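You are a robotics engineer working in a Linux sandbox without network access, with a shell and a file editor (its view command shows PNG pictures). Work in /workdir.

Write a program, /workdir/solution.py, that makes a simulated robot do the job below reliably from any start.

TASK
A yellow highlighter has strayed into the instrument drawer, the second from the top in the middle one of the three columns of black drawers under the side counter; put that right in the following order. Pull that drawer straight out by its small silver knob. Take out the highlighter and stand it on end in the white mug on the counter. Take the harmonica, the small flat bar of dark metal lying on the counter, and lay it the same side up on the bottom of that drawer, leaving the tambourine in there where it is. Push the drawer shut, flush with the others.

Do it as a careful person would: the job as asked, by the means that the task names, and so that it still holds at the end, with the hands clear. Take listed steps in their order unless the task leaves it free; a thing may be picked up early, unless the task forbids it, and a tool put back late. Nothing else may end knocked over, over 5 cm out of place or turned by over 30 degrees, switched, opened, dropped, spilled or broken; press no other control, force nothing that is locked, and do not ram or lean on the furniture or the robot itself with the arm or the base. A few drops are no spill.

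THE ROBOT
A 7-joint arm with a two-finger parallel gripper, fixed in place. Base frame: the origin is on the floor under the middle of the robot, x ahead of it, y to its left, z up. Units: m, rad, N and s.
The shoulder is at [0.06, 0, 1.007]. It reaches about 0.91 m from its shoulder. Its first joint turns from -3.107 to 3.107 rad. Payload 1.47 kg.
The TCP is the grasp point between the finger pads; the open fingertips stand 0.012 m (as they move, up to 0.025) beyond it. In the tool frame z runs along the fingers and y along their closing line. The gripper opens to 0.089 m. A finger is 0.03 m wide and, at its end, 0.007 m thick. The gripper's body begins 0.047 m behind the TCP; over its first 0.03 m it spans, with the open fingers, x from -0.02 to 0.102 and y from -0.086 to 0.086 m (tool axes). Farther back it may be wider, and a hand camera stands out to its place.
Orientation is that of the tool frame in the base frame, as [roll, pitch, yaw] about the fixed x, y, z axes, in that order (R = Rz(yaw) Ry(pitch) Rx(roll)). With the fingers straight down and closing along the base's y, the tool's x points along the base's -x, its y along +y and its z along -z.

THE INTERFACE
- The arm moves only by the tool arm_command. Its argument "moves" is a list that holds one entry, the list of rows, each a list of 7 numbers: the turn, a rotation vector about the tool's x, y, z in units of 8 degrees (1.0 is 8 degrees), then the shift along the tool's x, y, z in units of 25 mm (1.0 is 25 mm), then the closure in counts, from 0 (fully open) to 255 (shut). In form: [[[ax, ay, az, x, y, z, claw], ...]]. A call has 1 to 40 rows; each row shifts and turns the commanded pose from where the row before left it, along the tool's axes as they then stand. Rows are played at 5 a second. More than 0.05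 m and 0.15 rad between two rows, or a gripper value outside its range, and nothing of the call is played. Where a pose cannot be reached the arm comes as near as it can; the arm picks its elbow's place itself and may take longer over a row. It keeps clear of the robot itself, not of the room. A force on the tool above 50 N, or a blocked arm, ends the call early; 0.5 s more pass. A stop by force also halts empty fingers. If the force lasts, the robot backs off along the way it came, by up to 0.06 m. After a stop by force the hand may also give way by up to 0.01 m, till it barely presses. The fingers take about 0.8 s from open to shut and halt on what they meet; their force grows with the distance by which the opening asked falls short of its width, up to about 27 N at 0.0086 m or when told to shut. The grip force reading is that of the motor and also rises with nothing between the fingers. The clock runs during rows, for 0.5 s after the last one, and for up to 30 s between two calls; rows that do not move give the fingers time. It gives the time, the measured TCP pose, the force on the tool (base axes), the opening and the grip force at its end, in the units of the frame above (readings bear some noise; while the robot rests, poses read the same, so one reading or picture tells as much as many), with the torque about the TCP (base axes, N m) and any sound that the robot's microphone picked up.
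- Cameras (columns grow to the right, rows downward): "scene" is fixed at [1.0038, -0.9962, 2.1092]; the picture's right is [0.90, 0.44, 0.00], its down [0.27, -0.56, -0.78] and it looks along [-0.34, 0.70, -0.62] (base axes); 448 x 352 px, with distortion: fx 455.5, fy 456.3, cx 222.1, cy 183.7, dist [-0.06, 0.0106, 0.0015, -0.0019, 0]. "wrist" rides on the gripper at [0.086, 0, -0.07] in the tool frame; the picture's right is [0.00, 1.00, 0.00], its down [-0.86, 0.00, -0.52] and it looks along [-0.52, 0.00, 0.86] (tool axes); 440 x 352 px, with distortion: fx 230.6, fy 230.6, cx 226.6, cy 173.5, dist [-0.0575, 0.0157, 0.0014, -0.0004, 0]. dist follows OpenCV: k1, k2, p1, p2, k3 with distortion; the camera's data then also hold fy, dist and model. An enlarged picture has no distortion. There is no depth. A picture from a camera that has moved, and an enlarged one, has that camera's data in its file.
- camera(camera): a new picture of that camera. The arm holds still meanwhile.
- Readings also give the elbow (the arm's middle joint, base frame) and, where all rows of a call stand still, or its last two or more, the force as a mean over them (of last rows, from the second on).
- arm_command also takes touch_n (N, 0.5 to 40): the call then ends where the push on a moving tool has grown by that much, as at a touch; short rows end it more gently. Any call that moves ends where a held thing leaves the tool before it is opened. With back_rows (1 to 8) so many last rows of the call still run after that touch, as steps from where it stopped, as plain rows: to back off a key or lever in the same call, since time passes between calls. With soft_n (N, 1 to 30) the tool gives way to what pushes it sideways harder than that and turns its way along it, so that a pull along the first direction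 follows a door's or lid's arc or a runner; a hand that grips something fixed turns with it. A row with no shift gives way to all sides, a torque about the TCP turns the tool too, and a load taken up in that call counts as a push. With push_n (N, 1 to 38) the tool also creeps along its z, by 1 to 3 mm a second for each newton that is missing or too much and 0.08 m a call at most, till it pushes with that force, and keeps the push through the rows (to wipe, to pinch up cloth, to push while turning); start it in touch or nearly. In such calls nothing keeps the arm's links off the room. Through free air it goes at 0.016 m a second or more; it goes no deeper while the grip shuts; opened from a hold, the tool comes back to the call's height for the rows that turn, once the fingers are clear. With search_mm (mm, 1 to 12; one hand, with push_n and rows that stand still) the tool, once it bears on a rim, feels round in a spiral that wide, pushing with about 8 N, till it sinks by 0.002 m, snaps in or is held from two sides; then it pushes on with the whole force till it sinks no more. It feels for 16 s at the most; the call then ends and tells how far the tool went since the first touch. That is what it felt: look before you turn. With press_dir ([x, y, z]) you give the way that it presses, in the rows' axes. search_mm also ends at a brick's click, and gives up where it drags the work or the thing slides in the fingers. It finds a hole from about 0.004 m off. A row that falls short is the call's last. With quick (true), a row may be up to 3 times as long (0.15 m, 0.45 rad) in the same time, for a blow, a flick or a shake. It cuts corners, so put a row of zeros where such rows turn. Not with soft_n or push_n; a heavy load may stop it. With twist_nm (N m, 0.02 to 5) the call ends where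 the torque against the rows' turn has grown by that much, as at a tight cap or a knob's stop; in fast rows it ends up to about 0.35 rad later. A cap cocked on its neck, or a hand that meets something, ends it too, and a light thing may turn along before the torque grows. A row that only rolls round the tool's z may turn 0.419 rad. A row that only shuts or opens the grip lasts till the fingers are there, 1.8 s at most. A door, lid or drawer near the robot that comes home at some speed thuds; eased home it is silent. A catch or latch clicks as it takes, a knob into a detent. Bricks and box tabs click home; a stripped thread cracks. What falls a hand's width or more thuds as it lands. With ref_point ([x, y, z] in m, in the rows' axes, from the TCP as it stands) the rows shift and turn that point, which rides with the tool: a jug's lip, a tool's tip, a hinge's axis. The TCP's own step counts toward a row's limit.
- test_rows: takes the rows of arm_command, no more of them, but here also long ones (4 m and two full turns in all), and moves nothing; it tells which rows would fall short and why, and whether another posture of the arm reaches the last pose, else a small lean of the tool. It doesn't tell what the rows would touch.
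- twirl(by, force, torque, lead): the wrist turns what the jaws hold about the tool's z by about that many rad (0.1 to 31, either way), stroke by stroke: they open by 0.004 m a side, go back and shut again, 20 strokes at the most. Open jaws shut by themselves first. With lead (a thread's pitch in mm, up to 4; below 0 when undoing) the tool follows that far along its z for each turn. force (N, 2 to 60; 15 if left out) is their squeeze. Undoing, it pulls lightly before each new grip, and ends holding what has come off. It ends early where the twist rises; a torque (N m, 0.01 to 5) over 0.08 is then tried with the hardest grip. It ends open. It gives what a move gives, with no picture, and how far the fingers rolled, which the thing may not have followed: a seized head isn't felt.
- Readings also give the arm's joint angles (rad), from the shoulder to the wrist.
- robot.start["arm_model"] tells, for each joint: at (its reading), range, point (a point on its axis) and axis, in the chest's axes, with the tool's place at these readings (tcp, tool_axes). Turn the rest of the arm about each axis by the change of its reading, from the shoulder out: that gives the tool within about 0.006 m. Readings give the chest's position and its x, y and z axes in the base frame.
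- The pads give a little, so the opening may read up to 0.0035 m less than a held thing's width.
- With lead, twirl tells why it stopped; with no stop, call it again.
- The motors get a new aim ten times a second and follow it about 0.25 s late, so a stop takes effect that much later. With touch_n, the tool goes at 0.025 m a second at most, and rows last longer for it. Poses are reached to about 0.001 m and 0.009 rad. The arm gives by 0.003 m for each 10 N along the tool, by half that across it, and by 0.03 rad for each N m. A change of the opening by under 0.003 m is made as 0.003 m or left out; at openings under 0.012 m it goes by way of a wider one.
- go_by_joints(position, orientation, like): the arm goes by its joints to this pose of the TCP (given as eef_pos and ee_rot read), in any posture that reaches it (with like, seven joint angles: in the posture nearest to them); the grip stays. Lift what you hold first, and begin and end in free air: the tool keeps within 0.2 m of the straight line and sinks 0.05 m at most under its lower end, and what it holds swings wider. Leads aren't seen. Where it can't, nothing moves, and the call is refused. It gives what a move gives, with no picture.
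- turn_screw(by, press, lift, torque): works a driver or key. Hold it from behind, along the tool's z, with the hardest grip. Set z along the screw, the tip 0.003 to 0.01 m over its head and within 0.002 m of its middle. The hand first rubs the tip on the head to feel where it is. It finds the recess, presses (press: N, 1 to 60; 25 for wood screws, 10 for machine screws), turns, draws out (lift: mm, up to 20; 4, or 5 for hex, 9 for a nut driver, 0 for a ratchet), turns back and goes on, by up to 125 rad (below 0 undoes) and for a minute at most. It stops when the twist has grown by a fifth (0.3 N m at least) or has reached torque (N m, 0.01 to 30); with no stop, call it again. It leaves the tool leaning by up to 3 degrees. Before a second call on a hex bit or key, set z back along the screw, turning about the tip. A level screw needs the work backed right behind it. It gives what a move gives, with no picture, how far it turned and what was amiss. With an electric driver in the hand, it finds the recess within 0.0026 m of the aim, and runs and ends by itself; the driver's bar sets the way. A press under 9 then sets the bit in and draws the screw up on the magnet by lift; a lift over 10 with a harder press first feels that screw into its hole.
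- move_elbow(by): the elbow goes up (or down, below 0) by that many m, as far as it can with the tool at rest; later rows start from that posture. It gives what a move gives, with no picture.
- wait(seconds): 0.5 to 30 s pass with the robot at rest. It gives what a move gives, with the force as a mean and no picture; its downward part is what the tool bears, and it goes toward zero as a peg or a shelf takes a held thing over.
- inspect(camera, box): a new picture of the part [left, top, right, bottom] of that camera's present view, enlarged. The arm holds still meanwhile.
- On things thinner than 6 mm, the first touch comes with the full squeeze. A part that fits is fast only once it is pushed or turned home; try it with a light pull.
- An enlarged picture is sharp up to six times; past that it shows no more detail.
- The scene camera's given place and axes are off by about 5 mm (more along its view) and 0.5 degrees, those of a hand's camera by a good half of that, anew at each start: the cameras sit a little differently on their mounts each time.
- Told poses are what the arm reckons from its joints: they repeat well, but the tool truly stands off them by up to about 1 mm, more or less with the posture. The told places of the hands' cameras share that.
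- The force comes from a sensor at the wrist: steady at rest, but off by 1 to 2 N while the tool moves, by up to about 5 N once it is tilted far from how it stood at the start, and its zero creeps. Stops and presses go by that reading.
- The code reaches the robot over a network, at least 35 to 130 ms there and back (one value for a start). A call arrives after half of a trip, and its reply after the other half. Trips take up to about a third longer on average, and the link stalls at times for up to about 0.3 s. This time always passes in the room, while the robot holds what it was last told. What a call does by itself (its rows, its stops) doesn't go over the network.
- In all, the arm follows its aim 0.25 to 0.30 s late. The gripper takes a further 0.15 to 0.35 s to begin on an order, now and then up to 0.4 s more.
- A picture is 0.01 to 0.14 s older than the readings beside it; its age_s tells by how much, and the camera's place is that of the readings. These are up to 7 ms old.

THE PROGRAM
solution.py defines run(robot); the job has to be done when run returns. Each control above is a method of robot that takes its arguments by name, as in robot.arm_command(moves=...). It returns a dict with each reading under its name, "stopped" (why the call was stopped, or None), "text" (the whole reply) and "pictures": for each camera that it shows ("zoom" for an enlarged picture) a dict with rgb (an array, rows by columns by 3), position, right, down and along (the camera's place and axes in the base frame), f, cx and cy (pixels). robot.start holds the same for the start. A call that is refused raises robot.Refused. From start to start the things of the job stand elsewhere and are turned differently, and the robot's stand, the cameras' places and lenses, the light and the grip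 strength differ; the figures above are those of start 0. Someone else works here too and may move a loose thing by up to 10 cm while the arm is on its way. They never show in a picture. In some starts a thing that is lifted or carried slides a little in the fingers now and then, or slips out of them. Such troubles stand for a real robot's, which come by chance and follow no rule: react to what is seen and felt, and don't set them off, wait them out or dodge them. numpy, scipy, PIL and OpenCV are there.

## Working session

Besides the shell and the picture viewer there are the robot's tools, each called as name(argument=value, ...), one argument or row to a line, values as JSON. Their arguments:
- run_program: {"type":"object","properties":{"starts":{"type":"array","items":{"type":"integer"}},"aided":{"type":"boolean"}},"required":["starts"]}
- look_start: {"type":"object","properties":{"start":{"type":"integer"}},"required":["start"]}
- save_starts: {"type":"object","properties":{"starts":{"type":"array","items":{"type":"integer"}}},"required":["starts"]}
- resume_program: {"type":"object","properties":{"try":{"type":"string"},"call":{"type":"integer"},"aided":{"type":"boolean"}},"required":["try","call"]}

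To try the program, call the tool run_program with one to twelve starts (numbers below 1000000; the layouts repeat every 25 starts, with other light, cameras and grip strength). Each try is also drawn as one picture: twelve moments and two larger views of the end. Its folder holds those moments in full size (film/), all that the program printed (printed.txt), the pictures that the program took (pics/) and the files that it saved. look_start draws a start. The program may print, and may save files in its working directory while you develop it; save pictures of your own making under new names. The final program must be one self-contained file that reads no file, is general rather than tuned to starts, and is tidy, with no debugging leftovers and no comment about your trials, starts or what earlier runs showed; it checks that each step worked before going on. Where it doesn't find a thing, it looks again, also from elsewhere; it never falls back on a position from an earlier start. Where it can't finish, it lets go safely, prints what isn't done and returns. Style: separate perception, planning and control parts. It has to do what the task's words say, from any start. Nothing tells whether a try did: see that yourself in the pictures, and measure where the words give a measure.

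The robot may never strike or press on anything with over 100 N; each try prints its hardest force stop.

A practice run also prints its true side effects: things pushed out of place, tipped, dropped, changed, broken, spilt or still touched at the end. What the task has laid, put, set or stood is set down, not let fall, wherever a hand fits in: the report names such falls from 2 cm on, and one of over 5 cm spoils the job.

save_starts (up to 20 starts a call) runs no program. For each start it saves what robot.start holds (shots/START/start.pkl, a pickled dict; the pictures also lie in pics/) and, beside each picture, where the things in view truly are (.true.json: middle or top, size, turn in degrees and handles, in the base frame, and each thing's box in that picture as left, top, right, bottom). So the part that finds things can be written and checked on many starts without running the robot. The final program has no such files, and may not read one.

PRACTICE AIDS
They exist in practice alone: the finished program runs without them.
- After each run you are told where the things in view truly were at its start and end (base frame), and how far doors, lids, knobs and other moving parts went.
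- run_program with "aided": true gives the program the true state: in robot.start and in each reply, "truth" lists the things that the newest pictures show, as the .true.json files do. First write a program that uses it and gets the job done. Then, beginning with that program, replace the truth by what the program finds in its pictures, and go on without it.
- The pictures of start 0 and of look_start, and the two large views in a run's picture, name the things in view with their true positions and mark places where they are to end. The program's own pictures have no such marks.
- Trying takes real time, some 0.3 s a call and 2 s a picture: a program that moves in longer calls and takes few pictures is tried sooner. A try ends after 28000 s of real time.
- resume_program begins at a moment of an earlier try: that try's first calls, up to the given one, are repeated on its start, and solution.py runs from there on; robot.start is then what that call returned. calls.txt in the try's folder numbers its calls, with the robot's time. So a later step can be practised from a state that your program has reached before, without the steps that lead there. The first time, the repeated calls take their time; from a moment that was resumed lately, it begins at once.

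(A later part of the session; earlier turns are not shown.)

View /workdir/pics/t41.png

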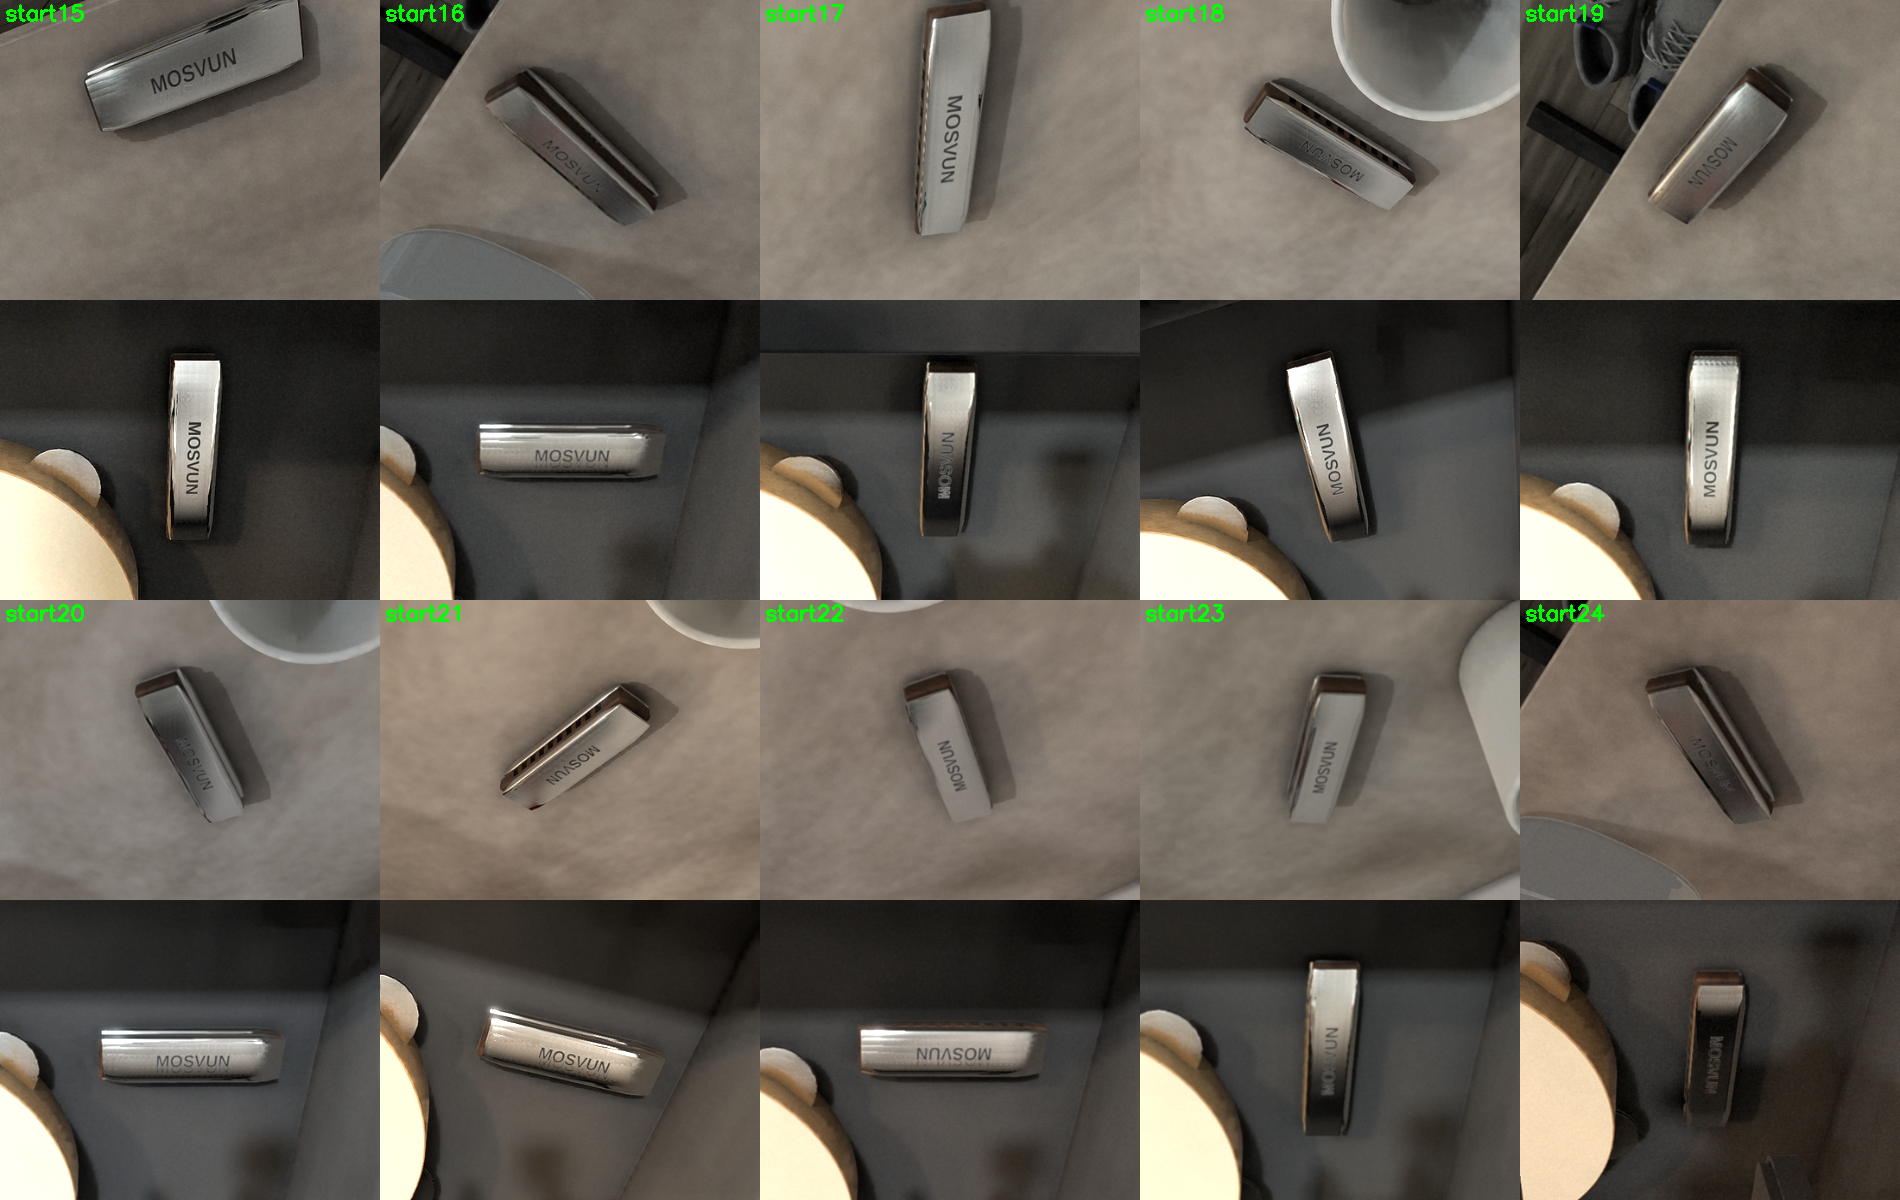

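View /workdir/runs/022_start18/film.png

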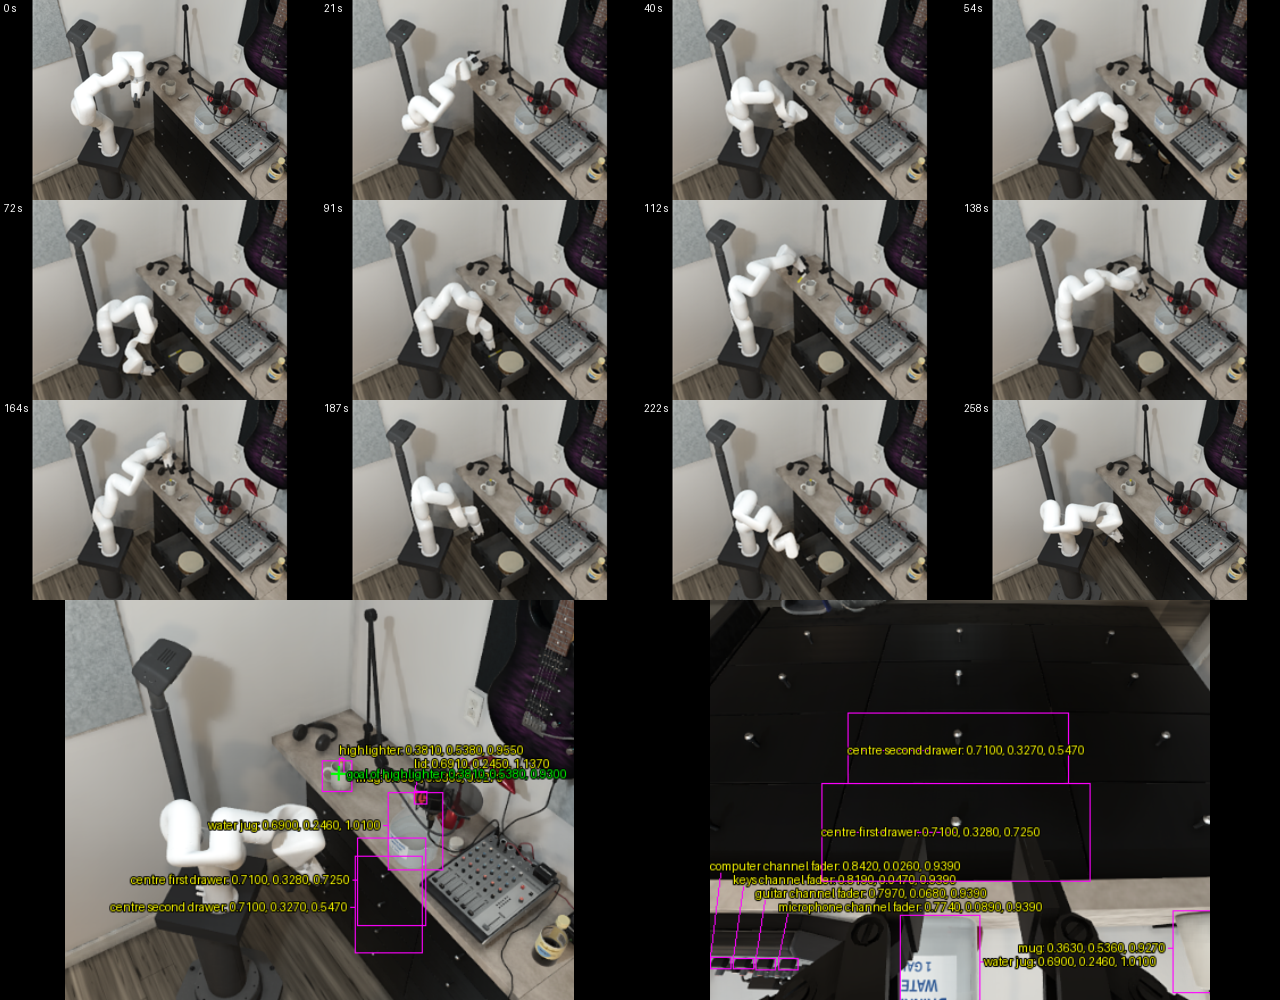

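run_program(
  starts=[1000,20001,300002,4003,50004,600005,7006,80007,900008,1109,21010,310011],
  aided=false,
)

```text
start 1000: the program ran to its end; ended at 264 s after 98 calls; force stops 0; side effects: none; picture: runs/023_start1000/film.png
truly, at the start (base frame, m): centre second drawer middle [0.745, 0.363, 0.547], slid to 0.0 (shut 0.0, open 0.26); mug middle [0.407, 0.583, 0.927], turned 164.0 degrees; harmonica middle [0.586, 0.458, 0.89], turned 135.0 degrees; lid middle [0.727, 0.28, 1.137], turned -45.0 degrees
truly, at the end (base frame, m): centre second drawer middle [0.745, 0.363, 0.547], slid to 0.0 (shut 0.0, open 0.26); highlighter middle [0.425, 0.578, 0.955], turned 73.0 degrees; mug middle [0.407, 0.583, 0.927], turned 164.0 degrees; harmonica middle [0.727, 0.468, 0.514], turned -135.0 degrees; water jug middle [0.725, 0.282, 1.01], turned -45.0 degrees; microphone channel fader middle [0.809, 0.124, 0.939], slid to -0.0 (shut 0.0, open 0.056); guitar channel fader middle [0.832, 0.103, 0.939], slid to -0.0 (shut 0.0, open 0.056); keys channel fader middle [0.855, 0.083, 0.939], slid to -0.0 (shut 0.0, open 0.056); lid middle [0.727, 0.28, 1.137], turned -45.0 degrees; computer channel fader middle [0.878, 0.062, 0.939], slid to -0.0 (shut 0.0, open 0.056); microphone pan knob middle [0.872, 0.193, 0.951], turned to 135.0 degrees (shut 0.0, open 270.0); centre first drawer middle [0.746, 0.363, 0.725], slid to 0.0 (shut 0.0, open 0.26); microphone cable middle [0.861, 0.232, 1.023]
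truly, parts that move: centre second drawer slides from 0 (shut) to 260 (open) mm: 0 at the start, 0 to 260 on the way, 0 at the end; microphone channel fader slides from 0 (shut) to 56 (open) mm: -0 at the start, -0 to -0 on the way, -0 at the end; guitar channel fader slides from 0 (shut) to 56 (open) mm: -0 at the start, -0 to -0 on the way, -0 at the end; keys channel fader slides from 0 (shut) to 56 (open) mm: -0 at the start, -0 to -0 on the way, -0 at the end; computer channel fader slides from 0 (shut) to 56 (open) mm: -0 at the start, -0 to -0 on the way, -0 at the end; aux channel fader slides from 0 (shut) to 56 (open) mm: -0 at the start, -0 to -0 on the way, -0 at the end; microphone pan knob turns from 0 (shut) to 270 (open) degrees: 135 at the start, 135 to 135 on the way, 135 at the end; guitar pan knob turns from 0 (shut) to 270 (open) degrees: 135 at the start, 135 to 135 on the way, 135 at the end
Done: the highlighter stands in the mug, and the harmonica lies in the shut drawer.

start 20001: the program ran to its end; ended at 258 s after 100 calls; force stops 0; side effects: harmonica tipped; harmonica was let fall 3 cm into its place; picture: runs/023_start20001/film.png
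truly, at the start (base frame, m): centre second drawer middle [0.745, 0.292, 0.547], slid to 0.0 (shut 0.0, open 0.26); mug middle [0.551, 0.539, 0.927], turned 157.0 degrees; harmonica middle [0.559, 0.313, 0.89], turned 53.0 degrees; lid middle [0.727, 0.209, 1.137], turned -45.0 degrees; water jug middle [0.726, 0.211, 1.01], turned -45.0 degrees
truly, at the end (base frame, m): centre second drawer middle [0.561, 0.108, 0.547], slid to 0.26 (shut 0.0, open 0.26); highlighter middle [0.57, 0.535, 0.955], turned 65.0 degrees; mug middle [0.551, 0.539, 0.927], turned 157.0 degrees; harmonica middle [0.537, 0.301, 0.894], turned 28.0 degrees; centre second drawer top [0.6, 0.146, 0.504], turned -45.0 degrees; tambourine middle [0.665, 0.127, 0.528], turned -45.0 degrees; centre first drawer middle [0.746, 0.292, 0.725], slid to 0.0 (shut 0.0, open 0.26); water jug middle [0.726, 0.211, 1.01], turned -45.0 degrees; microphone channel fader middle [0.809, 0.053, 0.939], slid to -0.0 (shut 0.0, open 0.056); guitar channel fader middle [0.832, 0.032, 0.939], slid to -0.0 (shut 0.0, open 0.056); pick jar middle [0.872, 0.243, 0.905], turned -45.0 degrees; lid middle [0.872, 0.243, 0.927], turned -45.0 degrees; microphone pan knob middle [0.872, 0.122, 0.951], turned to 135.0 degrees (shut 0.0, open 270.0); keys channel fader middle [0.855, 0.012, 0.939], slid to -0.0 (shut 0.0, open 0.056); centre third drawer middle [0.745, 0.292, 0.369], slid to 0.0 (shut 0.0, open 0.26); microphone send knob middle [0.893, 0.145, 0.957], turned to 135.0 degrees (shut 0.0, open 270.0)
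truly, parts that move: centre second drawer slides from 0 (shut) to 260 (open) mm: 0 at the start, 0 to 260 on the way, 260 at the end; microphone channel fader slides from 0 (shut) to 56 (open) mm: -0 at the start, -0 to -0 on the way, -0 at the end; guitar channel fader slides from 0 (shut) to 56 (open) mm: -0 at the start, -0 to -0 on the way, -0 at the end; centre first drawer slides from 0 (shut) to 260 (open) mm: 0 at the start, 0 to 0 on the way, 0 at the end; corner first drawer slides from 0 (shut) to 260 (open) mm: 0 at the start, 0 to 0 on the way, 0 at the end; keys channel fader slides from 0 (shut) to 56 (open) mm: -0 at the start, -0 to -0 on the way, -0 at the end; computer channel fader slides from 0 (shut) to 56 (open) mm: -0 at the start, -0 to -0 on the way, -0 at the end; microphone pan knob turns from 0 (shut) to 270 (open) degrees: 135 at the start, 135 to 135 on the way, 135 at the end
Trying again: the harmonica slipped from the fingers.
Stopped, as the harmonica is nowhere to be seen. Not done: lay the harmonica in the drawer; push the drawer shut.

start 300002: the program ran to its end; ended at 219 s after 94 calls; force stops 0; side effects: none; picture: runs/023_start300002/film.png
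truly, at the start (base frame, m): centre second drawer middle [0.674, 0.363, 0.547], slid to 0.0 (shut 0.0, open 0.26); mug middle [0.381, 0.599, 0.927], turned -168.0 degrees; harmonica middle [0.563, 0.492, 0.89], turned 17.0 degrees
truly, at the end (base frame, m): centre second drawer middle [0.674, 0.363, 0.547], slid to 0.0 (shut 0.0, open 0.26); highlighter middle [0.398, 0.603, 0.955], turned 76.0 degrees; mug middle [0.381, 0.599, 0.927], turned -168.0 degrees; harmonica middle [0.604, 0.442, 0.514], turned 135.0 degrees; water jug middle [0.655, 0.282, 1.01], turned -45.0 degrees; microphone channel fader middle [0.738, 0.124, 0.939], slid to -0.0 (shut 0.0, open 0.056); guitar channel fader middle [0.761, 0.103, 0.939], slid to -0.0 (shut 0.0, open 0.056); keys channel fader middle [0.784, 0.083, 0.939], slid to -0.0 (shut 0.0, open 0.056); lid middle [0.656, 0.28, 1.137], turned -45.0 degrees; computer channel fader middle [0.807, 0.062, 0.939], slid to -0.0 (shut 0.0, open 0.056); microphone pan knob middle [0.801, 0.193, 0.951], turned to 135.0 degrees (shut 0.0, open 270.0); centre first drawer middle [0.675, 0.363, 0.725], slid to 0.0 (shut 0.0, open 0.26); microphone cable middle [0.79, 0.232, 1.023]; guitar pan knob middle [0.824, 0.172, 0.951], turned to 135.0 degrees (shut 0.0, open 270.0)
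truly, parts that move: centre second drawer slides from 0 (shut) to 260 (open) mm: 0 at the start, 0 to 260 on the way, 0 at the end; microphone channel fader slides from 0 (shut) to 56 (open) mm: -0 at the start, -0 to -0 on the way, -0 at the end; guitar channel fader slides from 0 (shut) to 56 (open) mm: -0 at the start, -0 to -0 on the way, -0 at the end; keys channel fader slides from 0 (shut) to 56 (open) mm: -0 at the start, -0 to -0 on the way, -0 at the end; centre first drawer slides from 0 (shut) to 260 (open) mm: 0 at the start, 0 to 0 on the way, 0 at the end; microphone pan knob turns from 0 (shut) to 270 (open) degrees: 135 at the start, 135 to 135 on the way, 135 at the end; computer channel fader slides from 0 (shut) to 56 (open) mm: -0 at the start, -0 to -0 on the way, -0 at the end; guitar pan knob turns from 0 (shut) to 270 (open) degrees: 135 at the start, 135 to 135 on the way, 135 at the end
Done: the highlighter stands in the mug, and the harmonica lies in the shut drawer.

start 4003: the program ran to its end; ended at 237 s after 99 calls; force stops 0; side effects: none; picture: runs/023_start4003/film.png
truly, at the start (base frame, m): centre second drawer middle [0.71, 0.327, 0.547], slid to 0.0 (shut 0.0, open 0.26); mug middle [0.609, 0.556, 0.927], turned 43.0 degrees; harmonica middle [0.482, 0.565, 0.89], turned 5.0 degrees; lid middle [0.692, 0.245, 1.137], turned -45.0 degrees
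truly, at the end (base frame, m): centre second drawer middle [0.71, 0.327, 0.547], slid to 0.0 (shut 0.0, open 0.26); highlighter middle [0.598, 0.545, 0.955], turned 50.0 degrees; mug middle [0.609, 0.556, 0.927], turned 43.0 degrees; harmonica middle [0.681, 0.423, 0.514], turned 45.0 degrees; water jug middle [0.69, 0.246, 1.01], turned -45.0 degrees; microphone channel fader middle [0.774, 0.089, 0.939], slid to -0.0 (shut 0.0, open 0.056); guitar channel fader middle [0.797, 0.068, 0.939], slid to -0.0 (shut 0.0, open 0.056); keys channel fader middle [0.819, 0.047, 0.939], slid to -0.0 (shut 0.0, open 0.056); lid middle [0.692, 0.245, 1.137], turned -45.0 degrees; computer channel fader middle [0.842, 0.026, 0.939], slid to -0.0 (shut 0.0, open 0.056); centre first drawer middle [0.711, 0.328, 0.725], slid to 0.0 (shut 0.0, open 0.26); microphone cable middle [0.825, 0.197, 1.023]
truly, parts that move: centre second drawer slides from 0 (shut) to 260 (open) mm: 0 at the start, 0 to 260 on the way, 0 at the end; microphone channel fader slides from 0 (shut) to 56 (open) mm: -0 at the start, -0 to -0 on the way, -0 at the end; guitar channel fader slides from 0 (shut) to 56 (open) mm: -0 at the start, -0 to -0 on the way, -0 at the end; keys channel fader slides from 0 (shut) to 56 (open) mm: -0 at the start, -0 to -0 on the way, -0 at the end; computer channel fader slides from 0 (shut) to 56 (open) mm: -0 at the start, -0 to -0 on the way, -0 at the end; aux channel fader slides from 0 (shut) to 56 (open) mm: -0 at the start, -0 to -0 on the way, -0 at the end; guitar send knob turns from 0 (shut) to 270 (open) degrees: 135 at the start, 135 to 135 on the way, 135 at the end; effects channel fader slides from 0 (shut) to 56 (open) mm: -0 at the start, -0 to -0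 on the way, -0 at the end
Done: the highlighter stands in the mug, and the harmonica lies in the shut drawer.

start 50004: the program ran to its end; ended at 269 s after 110 calls; force stops 0; side effects: none; picture: runs/023_start50004/film.png
truly, at the start (base frame, m): centre second drawer middle [0.674, 0.292, 0.547], slid to 0.0 (shut 0.0, open 0.26); mug middle [0.398, 0.521, 0.927], turned -96.0 degrees; harmonica middle [0.53, 0.395, 0.89], turned -103.0 degrees; lid middle [0.656, 0.21, 1.137], turned -45.0 degrees
truly, at the end (base frame, m): centre second drawer middle [0.674, 0.292, 0.547], slid to -0.0 (shut 0.0, open 0.26); highlighter middle [0.399, 0.537, 0.955], turned 65.0 degrees; mug middle [0.398, 0.521, 0.927], turned -96.0 degrees; harmonica middle [0.613, 0.375, 0.514], turned -45.0 degrees; water jug middle [0.655, 0.211, 1.01], turned -45.0 degrees; microphone channel fader middle [0.738, 0.054, 0.939], slid to -0.0 (shut 0.0, open 0.056); guitar channel fader middle [0.761, 0.033, 0.939], slid to -0.0 (shut 0.0, open 0.056); keys channel fader middle [0.784, 0.012, 0.939], slid to -0.0 (shut 0.0, open 0.056); lid middle [0.656, 0.21, 1.137], turned -45.0 degrees; centre first drawer middle [0.675, 0.292, 0.725], slid to 0.0 (shut 0.0, open 0.26); microphone pan knob middle [0.801, 0.122, 0.951], turned to 135.0 degrees (shut 0.0, open 270.0); computer channel fader middle [0.807, -0.009, 0.939], slid to -0.0 (shut 0.0, open 0.056); microphone cable middle [0.79, 0.162, 1.023]; guitar pan knob middle [0.824, 0.102, 0.951], turned to 135.0 degrees (shut 0.0, open 270.0); microphone send knob middle [0.822, 0.145, 0.957], turned to 135.0 degrees (shut 0.0, open 270.0); aux channel fader middle [0.83, -0.03, 0.939], slid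 to -0.0 (shut 0.0, open 0.056)
truly, parts that move: centre second drawer slides from 0 (shut) to 260 (open) mm: 0 at the start, 0 to 260 on the way, -0 at the end; microphone channel fader slides from 0 (shut) to 56 (open) mm: -0 at the start, -0 to -0 on the way, -0 at the end; guitar channel fader slides from 0 (shut) to 56 (open) mm: -0 at the start, -0 to -0 on the way, -0 at the end; keys channel fader slides from 0 (shut) to 56 (open) mm: -0 at the start, -0 to -0 on the way, -0 at the end; centre first drawer slides from 0 (shut) to 260 (open) mm: 0 at the start, 0 to 0 on the way, 0 at the end; microphone pan knob turns from 0 (shut) to 270 (open) degrees: 135 at the start, 135 to 135 on the way, 135 at the end; computer channel fader slides from 0 (shut) to 56 (open) mm: -0 at the start, -0 to -0 on the way, -0 at the end; guitar pan knob turns from 0 (shut) to 270 (open) degrees: 135 at the start, 135 to 135 on the way, 135 at the end
Trying again: the harmonica slipped from the fingers.
Done: the highlighter stands in the mug, and the harmonica lies in the shut drawer.

start 600005: the program ran to its end; ended at 227 s after 93 calls; force stops 0; side effects: none; picture: runs/023_start600005/film.png
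truly, at the start (base frame, m): centre second drawer middle [0.71, 0.327, 0.547], slid to 0.0 (shut 0.0, open 0.26); mug middle [0.595, 0.469, 0.927], turned 158.0 degrees; harmonica middle [0.421, 0.439, 0.89], turned 176.0 degrees; lid middle [0.691, 0.245, 1.137], turned -45.0 degrees; water jug middle [0.69, 0.246, 1.01], turned -45.0 degrees
truly, at the end (base frame, m): centre second drawer middle [0.71, 0.327, 0.547], slid to 0.0 (shut 0.0, open 0.26); highlighter middle [0.611, 0.462, 0.955], turned 59.0 degrees; mug middle [0.595, 0.469, 0.927], turned 158.0 degrees; harmonica middle [0.647, 0.366, 0.514], turned 45.0 degrees; water jug middle [0.69, 0.246, 1.01], turned -45.0 degrees; microphone channel fader middle [0.774, 0.089, 0.939], slid to -0.0 (shut 0.0, open 0.056); guitar channel fader middle [0.797, 0.068, 0.939], slid to -0.0 (shut 0.0, open 0.056); keys channel fader middle [0.819, 0.047, 0.939], slid to -0.0 (shut 0.0, open 0.056); lid middle [0.691, 0.245, 1.137], turned -45.0 degrees; computer channel fader middle [0.842, 0.026, 0.939], slid to -0.0 (shut 0.0, open 0.056); microphone pan knob middle [0.837, 0.158, 0.951], turned to 135.0 degrees (shut 0.0, open 270.0); centre first drawer middle [0.71, 0.328, 0.725], slid to 0.0 (shut 0.0, open 0.26)
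truly, parts that move: centre second drawer slides from 0 (shut) to 260 (open) mm: 0 at the start, 0 to 260 on the way, 0 at the end; microphone channel fader slides from 0 (shut) to 56 (open) mm: -0 at the start, -0 to -0 on the way, -0 at the end; guitar channel fader slides from 0 (shut) to 56 (open) mm: -0 at the start, -0 to -0 on the way, -0 at the end; keys channel fader slides from 0 (shut) to 56 (open) mm: -0 at the start, -0 to -0 on the way, -0 at the end; microphone pan knob turns from 0 (shut) to 270 (open) degrees: 135 at the start, 135 to 135 on the way, 135 at the end; computer channel fader slides from 0 (shut) to 56 (open) mm: -0 at the start, -0 to -0 on the way, -0 at the end; centre first drawer slides from 0 (shut) to 260 (open) mm: 0 at the start, 0 to 0 on the way, 0 at the end; guitar pan knob turns from 0 (shut) to 270 (open) degrees: 135 at the start, 135 to 135 on the way, 135 at the end
Done: the highlighter stands in the mug, and the harmonica lies in the shut drawer.

start 7006: the program ran to its end; ended at 224 s after 93 calls; force stops 0; side effects: none; picture: runs/023_start7006/film.png
truly, at the start (base frame, m): centre second drawer middle [0.71, 0.327, 0.547], slid to 0.0 (shut 0.0, open 0.26); mug middle [0.584, 0.468, 0.927], turned 178.0 degrees; harmonica middle [0.522, 0.642, 0.89], turned 15.0 degrees; lid middle [0.691, 0.245, 1.137], turned -45.0 degrees
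truly, at the end (base frame, m): centre second drawer middle [0.71, 0.327, 0.547], slid to 0.0 (shut 0.0, open 0.26); highlighter middle [0.606, 0.467, 0.955], turned 63.0 degrees; mug middle [0.584, 0.468, 0.927], turned 178.0 degrees; harmonica middle [0.641, 0.381, 0.514], turned 135.0 degrees; water jug middle [0.69, 0.246, 1.01], turned -45.0 degrees; microphone channel fader middle [0.774, 0.089, 0.939], slid to -0.0 (shut 0.0, open 0.056); guitar channel fader middle [0.797, 0.068, 0.939], slid to -0.0 (shut 0.0, open 0.056); keys channel fader middle [0.819, 0.047, 0.939], slid to -0.0 (shut 0.0, open 0.056); lid middle [0.691, 0.245, 1.137], turned -45.0 degrees; computer channel fader middle [0.842, 0.026, 0.939], slid to -0.0 (shut 0.0, open 0.056); centre first drawer middle [0.71, 0.328, 0.725], slid to 0.0 (shut 0.0, open 0.26); microphone cable middle [0.825, 0.197, 1.023]
truly, parts that move: centre second drawer slides from 0 (shut) to 260 (open) mm: 0 at the start, 0 to 260 on the way, 0 at the end; microphone channel fader slides from 0 (shut) to 56 (open) mm: -0 at the start, -0 to -0 on the way, -0 at the end; guitar channel fader slides from 0 (shut) to 56 (open) mm: -0 at the start, -0 to -0 on the way, -0 at the end; keys channel fader slides from 0 (shut) to 56 (open) mm: -0 at the start, -0 to -0 on the way, -0 at the end; centre first drawer slides from 0 (shut) to 260 (open) mm: 0 at the start, 0 to 0 on the way, 0 at the end; microphone pan knob turns from 0 (shut) to 270 (open) degrees: 135 at the start, 135 to 135 on the way, 135 at the end; computer channel fader slides from 0 (shut) to 56 (open) mm: -0 at the start, -0 to -0 on the way, -0 at the end; guitar pan knob turns from 0 (shut) to 270 (open) degrees: 135 at the start, 135 to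 135 on the way, 135 at the end
Done: the highlighter stands in the mug, and the harmonica lies in the shut drawer.

start 80007: the program ran to its end; ended at 294 s after 112 calls; force stops 0; side effects: none; picture: runs/023_start80007/film.png
truly, at the start (base frame, m): centre second drawer middle [0.733, -0.221, 0.547], slid to 0.0 (shut 0.0, open 0.26); mug middle [0.839, 0.049, 0.927], turned -24.0 degrees; harmonica middle [0.835, -0.074, 0.89], turned -170.0 degrees; lid middle [0.662, -0.266, 1.137], turned -90.0 degrees; water jug middle [0.662, -0.264, 1.01], turned -90.0 degrees; microphone cable middle [0.723, -0.395, 1.023]; microphone channel fader middle [0.61, -0.434, 0.939], slid to -0.0 (shut 0.0, open 0.056)
truly, at the end (base frame, m): centre second drawer middle [0.733, -0.221, 0.547], slid to -0.0 (shut 0.0, open 0.26); highlighter middle [0.82, 0.058, 0.955], turned 18.0 degrees; mug middle [0.839, 0.049, 0.927], turned -24.0 degrees; harmonica middle [0.719, -0.126, 0.514], turned -90.0 degrees; water jug middle [0.662, -0.264, 1.01], turned -90.0 degrees; microphone channel fader middle [0.61, -0.434, 0.939], slid to -0.0 (shut 0.0, open 0.056); guitar channel fader middle [0.611, -0.465, 0.939], slid to -0.0 (shut 0.0, open 0.056); keys channel fader middle [0.613, -0.496, 0.939], slid to -0.0 (shut 0.0, open 0.056); lid middle [0.662, -0.266, 1.137], turned -90.0 degrees; computer channel fader middle [0.614, -0.527, 0.939], slid to -0.0 (shut 0.0, open 0.056); centre first drawer middle [0.734, -0.221, 0.725], slid to 0.0 (shut 0.0, open 0.26)
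truly, parts that move: centre second drawer slides from 0 (shut) to 260 (open) mm: 0 at the start, 0 to 260 on the way, -0 at the end; microphone channel fader slides from 0 (shut) to 56 (open) mm: -0 at the start, -0 to -0 on the way, -0 at the end; guitar channel fader slides from 0 (shut) to 56 (open) mm: -0 at the start, -0 to -0 on the way, -0 at the end; keys channel fader slides from 0 (shut) to 56 (open) mm: -0 at the start, -0 to -0 on the way, -0 at the end; microphone pan knob turns from 0 (shut) to 270 (open) degrees: 135 at the start, 135 to 135 on the way, 135 at the end; computer channel fader slides from 0 (shut) to 56 (open) mm: -0 at the start, -0 to -0 on the way, -0 at the end; guitar pan knob turns from 0 (shut) to 270 (open) degrees: 135 at the start, 135 to 135 on the way, 135 at the end; guitar send knob turns from 0 (shut) to 270 (open) degrees: 135 at the start, 135 to 135 on the way, 135 at the end
Done: the highlighter stands in the mug, and the harmonica lies in the shut drawer.

start 900008: the program ran to its end; ended at 243 s after 98 calls; force stops 0; side effects: none; picture: runs/023_start900008/film.png
truly, at the start (base frame, m): centre second drawer middle [0.639, 0.327, 0.547], slid to 0.0 (shut 0.0, open 0.26); mug middle [0.494, 0.389, 0.927], turned -155.0 degrees; harmonica middle [0.488, 0.584, 0.89], turned -12.0 degrees
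truly, at the end (base frame, m): centre second drawer middle [0.639, 0.327, 0.547], slid to 0.0 (shut 0.0, open 0.26); highlighter middle [0.512, 0.398, 0.955], turned 37.0 degrees; mug middle [0.494, 0.389, 0.927], turned -155.0 degrees; harmonica middle [0.58, 0.414, 0.514], turned 135.0 degrees; water jug middle [0.619, 0.246, 1.01], turned -45.0 degrees; microphone channel fader middle [0.703, 0.089, 0.939], slid to -0.0 (shut 0.0, open 0.056); guitar channel fader middle [0.726, 0.068, 0.939], slid to -0.0 (shut 0.0, open 0.056); keys channel fader middle [0.749, 0.047, 0.939], slid to -0.0 (shut 0.0, open 0.056); lid middle [0.621, 0.245, 1.137], turned -45.0 degrees; computer channel fader middle [0.772, 0.026, 0.939], slid to -0.0 (shut 0.0, open 0.056); centre first drawer middle [0.64, 0.328, 0.725], slid to 0.0 (shut 0.0, open 0.26); microphone pan knob middle [0.766, 0.158, 0.951], turned to 135.0 degrees (shut 0.0, open 270.0); microphone cable middle [0.755, 0.197, 1.023]
truly, parts that move: centre second drawer slides from 0 (shut) to 260 (open) mm: 0 at the start, 0 to 260 on the way, 0 at the end; microphone channel fader slides from 0 (shut) to 56 (open) mm: -0 at the start, -0 to -0 on the way, -0 at the end; guitar channel fader slides from 0 (shut) to 56 (open) mm: -0 at the start, -0 to -0 on the way, -0 at the end; keys channel fader slides from 0 (shut) to 56 (open) mm: -0 at the start, -0 to -0 on the way, -0 at the end; computer channel fader slides from 0 (shut) to 56 (open) mm: -0 at the start, -0 to -0 on the way, -0 at the end; microphone pan knob turns from 0 (shut) to 270 (open) degrees: 135 at the start, 135 to 135 on the way, 135 at the end; centre first drawer slides from 0 (shut) to 260 (open) mm: 0 at the start, 0 to 0 on the way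, 0 at the end; guitar pan knob turns from 0 (shut) to 270 (open) degrees: 135 at the start, 135 to 135 on the way, 135 at the end
Done: the highlighter stands in the mug, and the harmonica lies in the shut drawer.

start 1109: the program ran to its end; ended at 227 s after 95 calls; force stops 0; side effects: none; picture: runs/023_start1109/film.png
truly, at the start (base frame, m): centre second drawer middle [0.71, 0.327, 0.547], slid to 0.0 (shut 0.0, open 0.26); mug middle [0.458, 0.419, 0.927], turned -120.0 degrees; harmonica middle [0.608, 0.474, 0.89], turned 38.0 degrees; lid middle [0.691, 0.245, 1.137], turned -45.0 degrees; water jug middle [0.69, 0.246, 1.01], turned -45.0 degrees
truly, at the end (base frame, m): centre second drawer middle [0.71, 0.327, 0.547], slid to -0.0 (shut 0.0, open 0.26); highlighter middle [0.47, 0.436, 0.955], turned 62.0 degrees; mug middle [0.458, 0.419, 0.927], turned -120.0 degrees; harmonica middle [0.639, 0.384, 0.514], turned 135.0 degrees; water jug middle [0.69, 0.246, 1.01], turned -45.0 degrees; microphone channel fader middle [0.774, 0.089, 0.939], slid to -0.0 (shut 0.0, open 0.056); guitar channel fader middle [0.797, 0.068, 0.939], slid to -0.0 (shut 0.0, open 0.056); keys channel fader middle [0.819, 0.047, 0.939], slid to -0.0 (shut 0.0, open 0.056); lid middle [0.691, 0.245, 1.137], turned -45.0 degrees; computer channel fader middle [0.842, 0.026, 0.939], slid to -0.0 (shut 0.0, open 0.056); centre first drawer middle [0.71, 0.328, 0.725], slid to 0.0 (shut 0.0, open 0.26); microphone cable middle [0.825, 0.197, 1.023]
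truly, parts that move: centre second drawer slides from 0 (shut) to 260 (open) mm: 0 at the start, 0 to 260 on the way, -0 at the end; microphone channel fader slides from 0 (shut) to 56 (open) mm: -0 at the start, -0 to -0 on the way, -0 at the end; guitar channel fader slides from 0 (shut) to 56 (open) mm: -0 at the start, -0 to -0 on the way, -0 at the end; keys channel fader slides from 0 (shut) to 56 (open) mm: -0 at the start, -0 to -0 on the way, -0 at the end; centre first drawer slides from 0 (shut) to 260 (open) mm: 0 at the start, 0 to 0 on the way, 0 at the end; microphone pan knob turns from 0 (shut) to 270 (open) degrees: 135 at the start, 135 to 135 on the way, 135 at the end; computer channel fader slides from 0 (shut) to 56 (open) mm: -0 at the start, -0 to -0 on the way, -0 at the end; guitar pan knob turns from 0 (shut) to 270 (open) degrees: 135 at the start, 135 to 135 on the way, 135 at the end
Done: the highlighter stands in the mug, and the harmonica lies in the shut drawer.

start 21010: the program ran to its end; ended at 217 s after 91 calls; force stops 0; side effects: none; picture: runs/023_start21010/film.png
truly, at the start (base frame, m): centre second drawer middle [0.675, 0.362, 0.547], slid to 0.0 (shut 0.0, open 0.26); mug middle [0.526, 0.538, 0.927], turned -58.0 degrees; harmonica middle [0.374, 0.602, 0.89], turned -45.0 degrees; lid middle [0.656, 0.28, 1.137], turned -45.0 degrees; water jug middle [0.655, 0.281, 1.01], turned -45.0 degrees; microphone channel fader middle [0.738, 0.124, 0.939], slid to -0.0 (shut 0.0, open 0.056)
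truly, at the end (base frame, m): centre second drawer middle [0.675, 0.362, 0.547], slid to -0.0 (shut 0.0, open 0.26); highlighter middle [0.517, 0.554, 0.955], turned 63.0 degrees; mug middle [0.526, 0.538, 0.927], turned -58.0 degrees; harmonica middle [0.612, 0.406, 0.514], turned -135.0 degrees; water jug middle [0.655, 0.281, 1.01], turned -45.0 degrees; microphone channel fader middle [0.738, 0.124, 0.939], slid to -0.0 (shut 0.0, open 0.056); guitar channel fader middle [0.761, 0.103, 0.939], slid to -0.0 (shut 0.0, open 0.056); lid middle [0.656, 0.28, 1.137], turned -45.0 degrees; keys channel fader middle [0.784, 0.082, 0.939], slid to -0.0 (shut 0.0, open 0.056); centre first drawer middle [0.675, 0.363, 0.725], slid to 0.0 (shut 0.0, open 0.26); microphone pan knob middle [0.801, 0.193, 0.951], turned to 135.0 degrees (shut 0.0, open 270.0); computer channel fader middle [0.807, 0.061, 0.939], slid to -0.0 (shut 0.0, open 0.056); microphone cable middle [0.79, 0.232, 1.023]; guitar pan knob middle [0.824, 0.172, 0.951], turned to 135.0 degrees (shut 0.0, open 270.0); microphone send knob middle [0.822, 0.215, 0.957], turned to 135.0 degrees (shut 0.0, open 270.0); aux channel fader middle [0.83, 0.04, 0.939], slid to -0.0 (shut 0.0, open 0.056)
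truly, parts that move: centre second drawer slides from 0 (shut) to 260 (open) mm: 0 at the start, 0 to 260 on the way, -0 at the end; microphone channel fader slides from 0 (shut) to 56 (open) mm: -0 at the start, -0 to -0 on the way, -0 at the end; guitar channel fader slides from 0 (shut) to 56 (open) mm: -0 at the start, -0 to -0 on the way, -0 at the end; keys channel fader slides from 0 (shut) to 56 (open) mm: -0 at the start, -0 to -0 on the way, -0 at the end; centre first drawer slides from 0 (shut) to 260 (open) mm: 0 at the start, 0 to 0 on the way, 0 at the end; microphone pan knob turns from 0 (shut) to 270 (open) degrees: 135 at the start, 135 to 135 on the way, 135 at the end; computer channel fader slides from 0 (shut) to 56 (open) mm: -0 at the start, -0 to -0 on the way, -0 at the end; guitar pan knob turns from 0 (shut) to 270 (open) degrees: 135 at the start, 135 to 135 on the way, 135 at the end
Done: the highlighter stands in the mug, and the harmonica lies in the shut drawer.

start 310011: the program ran to its end; ended at 215 s after 89 calls; force stops 0; side effects: none; picture: runs/023_start310011/film.png
truly, at the start (base frame, m): centre second drawer middle [0.683, -0.321, 0.547], slid to 0.0 (shut 0.0, open 0.26); mug middle [0.602, 0.053, 0.927], turned -176.0 degrees; harmonica middle [0.726, 0.066, 0.89], turned 116.0 degrees
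truly, at the end (base frame, m): centre second drawer middle [0.683, -0.321, 0.547], slid to -0.0 (shut 0.0, open 0.26); highlighter middle [0.622, 0.054, 0.955], turned 86.0 degrees; mug middle [0.602, 0.053, 0.927], turned -176.0 degrees; harmonica middle [0.674, -0.229, 0.514], turned 90.0 degrees; water jug middle [0.612, -0.364, 1.01], turned -90.0 degrees; microphone channel fader middle [0.56, -0.534, 0.939], slid to -0.0 (shut 0.0, open 0.056); guitar channel fader middle [0.561, -0.565, 0.939], slid to -0.0 (shut 0.0, open 0.056); keys channel fader middle [0.563, -0.596, 0.939], slid to -0.0 (shut 0.0, open 0.056); lid middle [0.612, -0.366, 1.137], turned -90.0 degrees; computer channel fader middle [0.564, -0.627, 0.939], slid to -0.0 (shut 0.0, open 0.056); centre first drawer middle [0.684, -0.321, 0.725], slid to 0.0 (shut 0.0, open 0.26); microphone cable middle [0.673, -0.495, 1.023]
truly, parts that move: centre second drawer slides from 0 (shut) to 260 (open) mm: 0 at the start, 0 to 260 on the way, -0 at the end; microphone channel fader slides from 0 (shut) to 56 (open) mm: -0 at the start, -0 to -0 on the way, -0 at the end; guitar channel fader slides from 0 (shut) to 56 (open) mm: -0 at the start, -0 to -0 on the way, -0 at the end; keys channel fader slides from 0 (shut) to 56 (open) mm: -0 at the start, -0 to -0 on the way, -0 at the end; centre first drawer slides from 0 (shut) to 260 (open) mm: 0 at the start, 0 to 0 on the way, 0 at the end; computer channel fader slides from 0 (shut) to 56 (open) mm: -0 at the start, -0 to -0 on the way, -0 at the end; microphone send knob turns from 0 (shut) to 270 (open) degrees: 135 at the start, 135 to 135 on the way, 135 at the end; aux channel fader slides from 0 (shut) to 56 (open) mm: -0 at the start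, -0 to -0 on the way, -0 at the end
Done: the highlighter stands in the mug, and the harmonica lies in the shut drawer.
```

```bash
cd /workdir; sed -n '72,100p' runs/023_start20001/calls.txt | cut -c1-260; ls runs/023_start20001/pics | grep png | tr '\n' ' '; python3 - <<'EOF'
import glob,cv2,numpy as np
fs=[f for f in sorted(glob.glob('/workdir/runs/023_start20001/pics/*.png')) if int(f.split('/')[-1][:3])>=74][:12]
ims=[cv2.resize(cv2.imread(f),(440,352)) for f in fs]
for im,f in zip(ims,fs): cv2.putText(im,f.split('/')[-1],(5,20),0,.6,(0,255,0),2)
cv2.imwrite('/workdir/pics/a.png',np.vstack([np.hstack(ims[i:i+4]) for i in range(0,12,4)]))
EOF
```

```text
72 181.0 s camera
73 184.8 s inspect
74 189.6 s arm_command
75 189.7 s camera
76 193.1 s inspect
77 197.1 s arm_command
78 197.2 s camera
79 200.5 s inspect
80 203.0 s arm_command
81 203.1 s camera
82 207.0 s inspect
83 212.5 s arm_command
84 214.2 s arm_command
85 214.4 s camera
86 216.9 s inspect
87 221.8 s arm_command
88 226.4 s arm_command
89 226.5 s camera
90 228.8 s inspect
91 237.1 s arm_command
92 237.2 s camera
93 239.1 s inspect
94 243.7 s arm_command
95 243.8 s camera
96 245.8 s inspect
97 252.0 s arm_command
98 255.4 s arm_command
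99 255.5 s camera
100 257.6 s inspect
000_scene.png 000_wrist.png 006_wrist.png 009_wrist.png 010_zoom.png 015_wrist.png 016_zoom.png 018_wrist.png 019_zoom.png 025_wrist.png 045_wrist.png 047_wrist.png 048_zoom.png 053_wrist.png 065_wrist.png 075_wrist.png 079_wrist.png 089_wrist.png 090_zoom.png 092_wrist.png 093_zoom.png 096_wrist.png 097_zoom.png 100_wrist.png 101_zoom.png 103_wrist.png 104_zoom.png 107_wrist.png 108_zoom.png 112_wrist.png 113_zoom.png 117_wrist.png 118_zoom.png 120_wrist.png 121_zoom.png 124_wrist.png 125_zoom.png 129_wrist.png 130_zoom.png 
```

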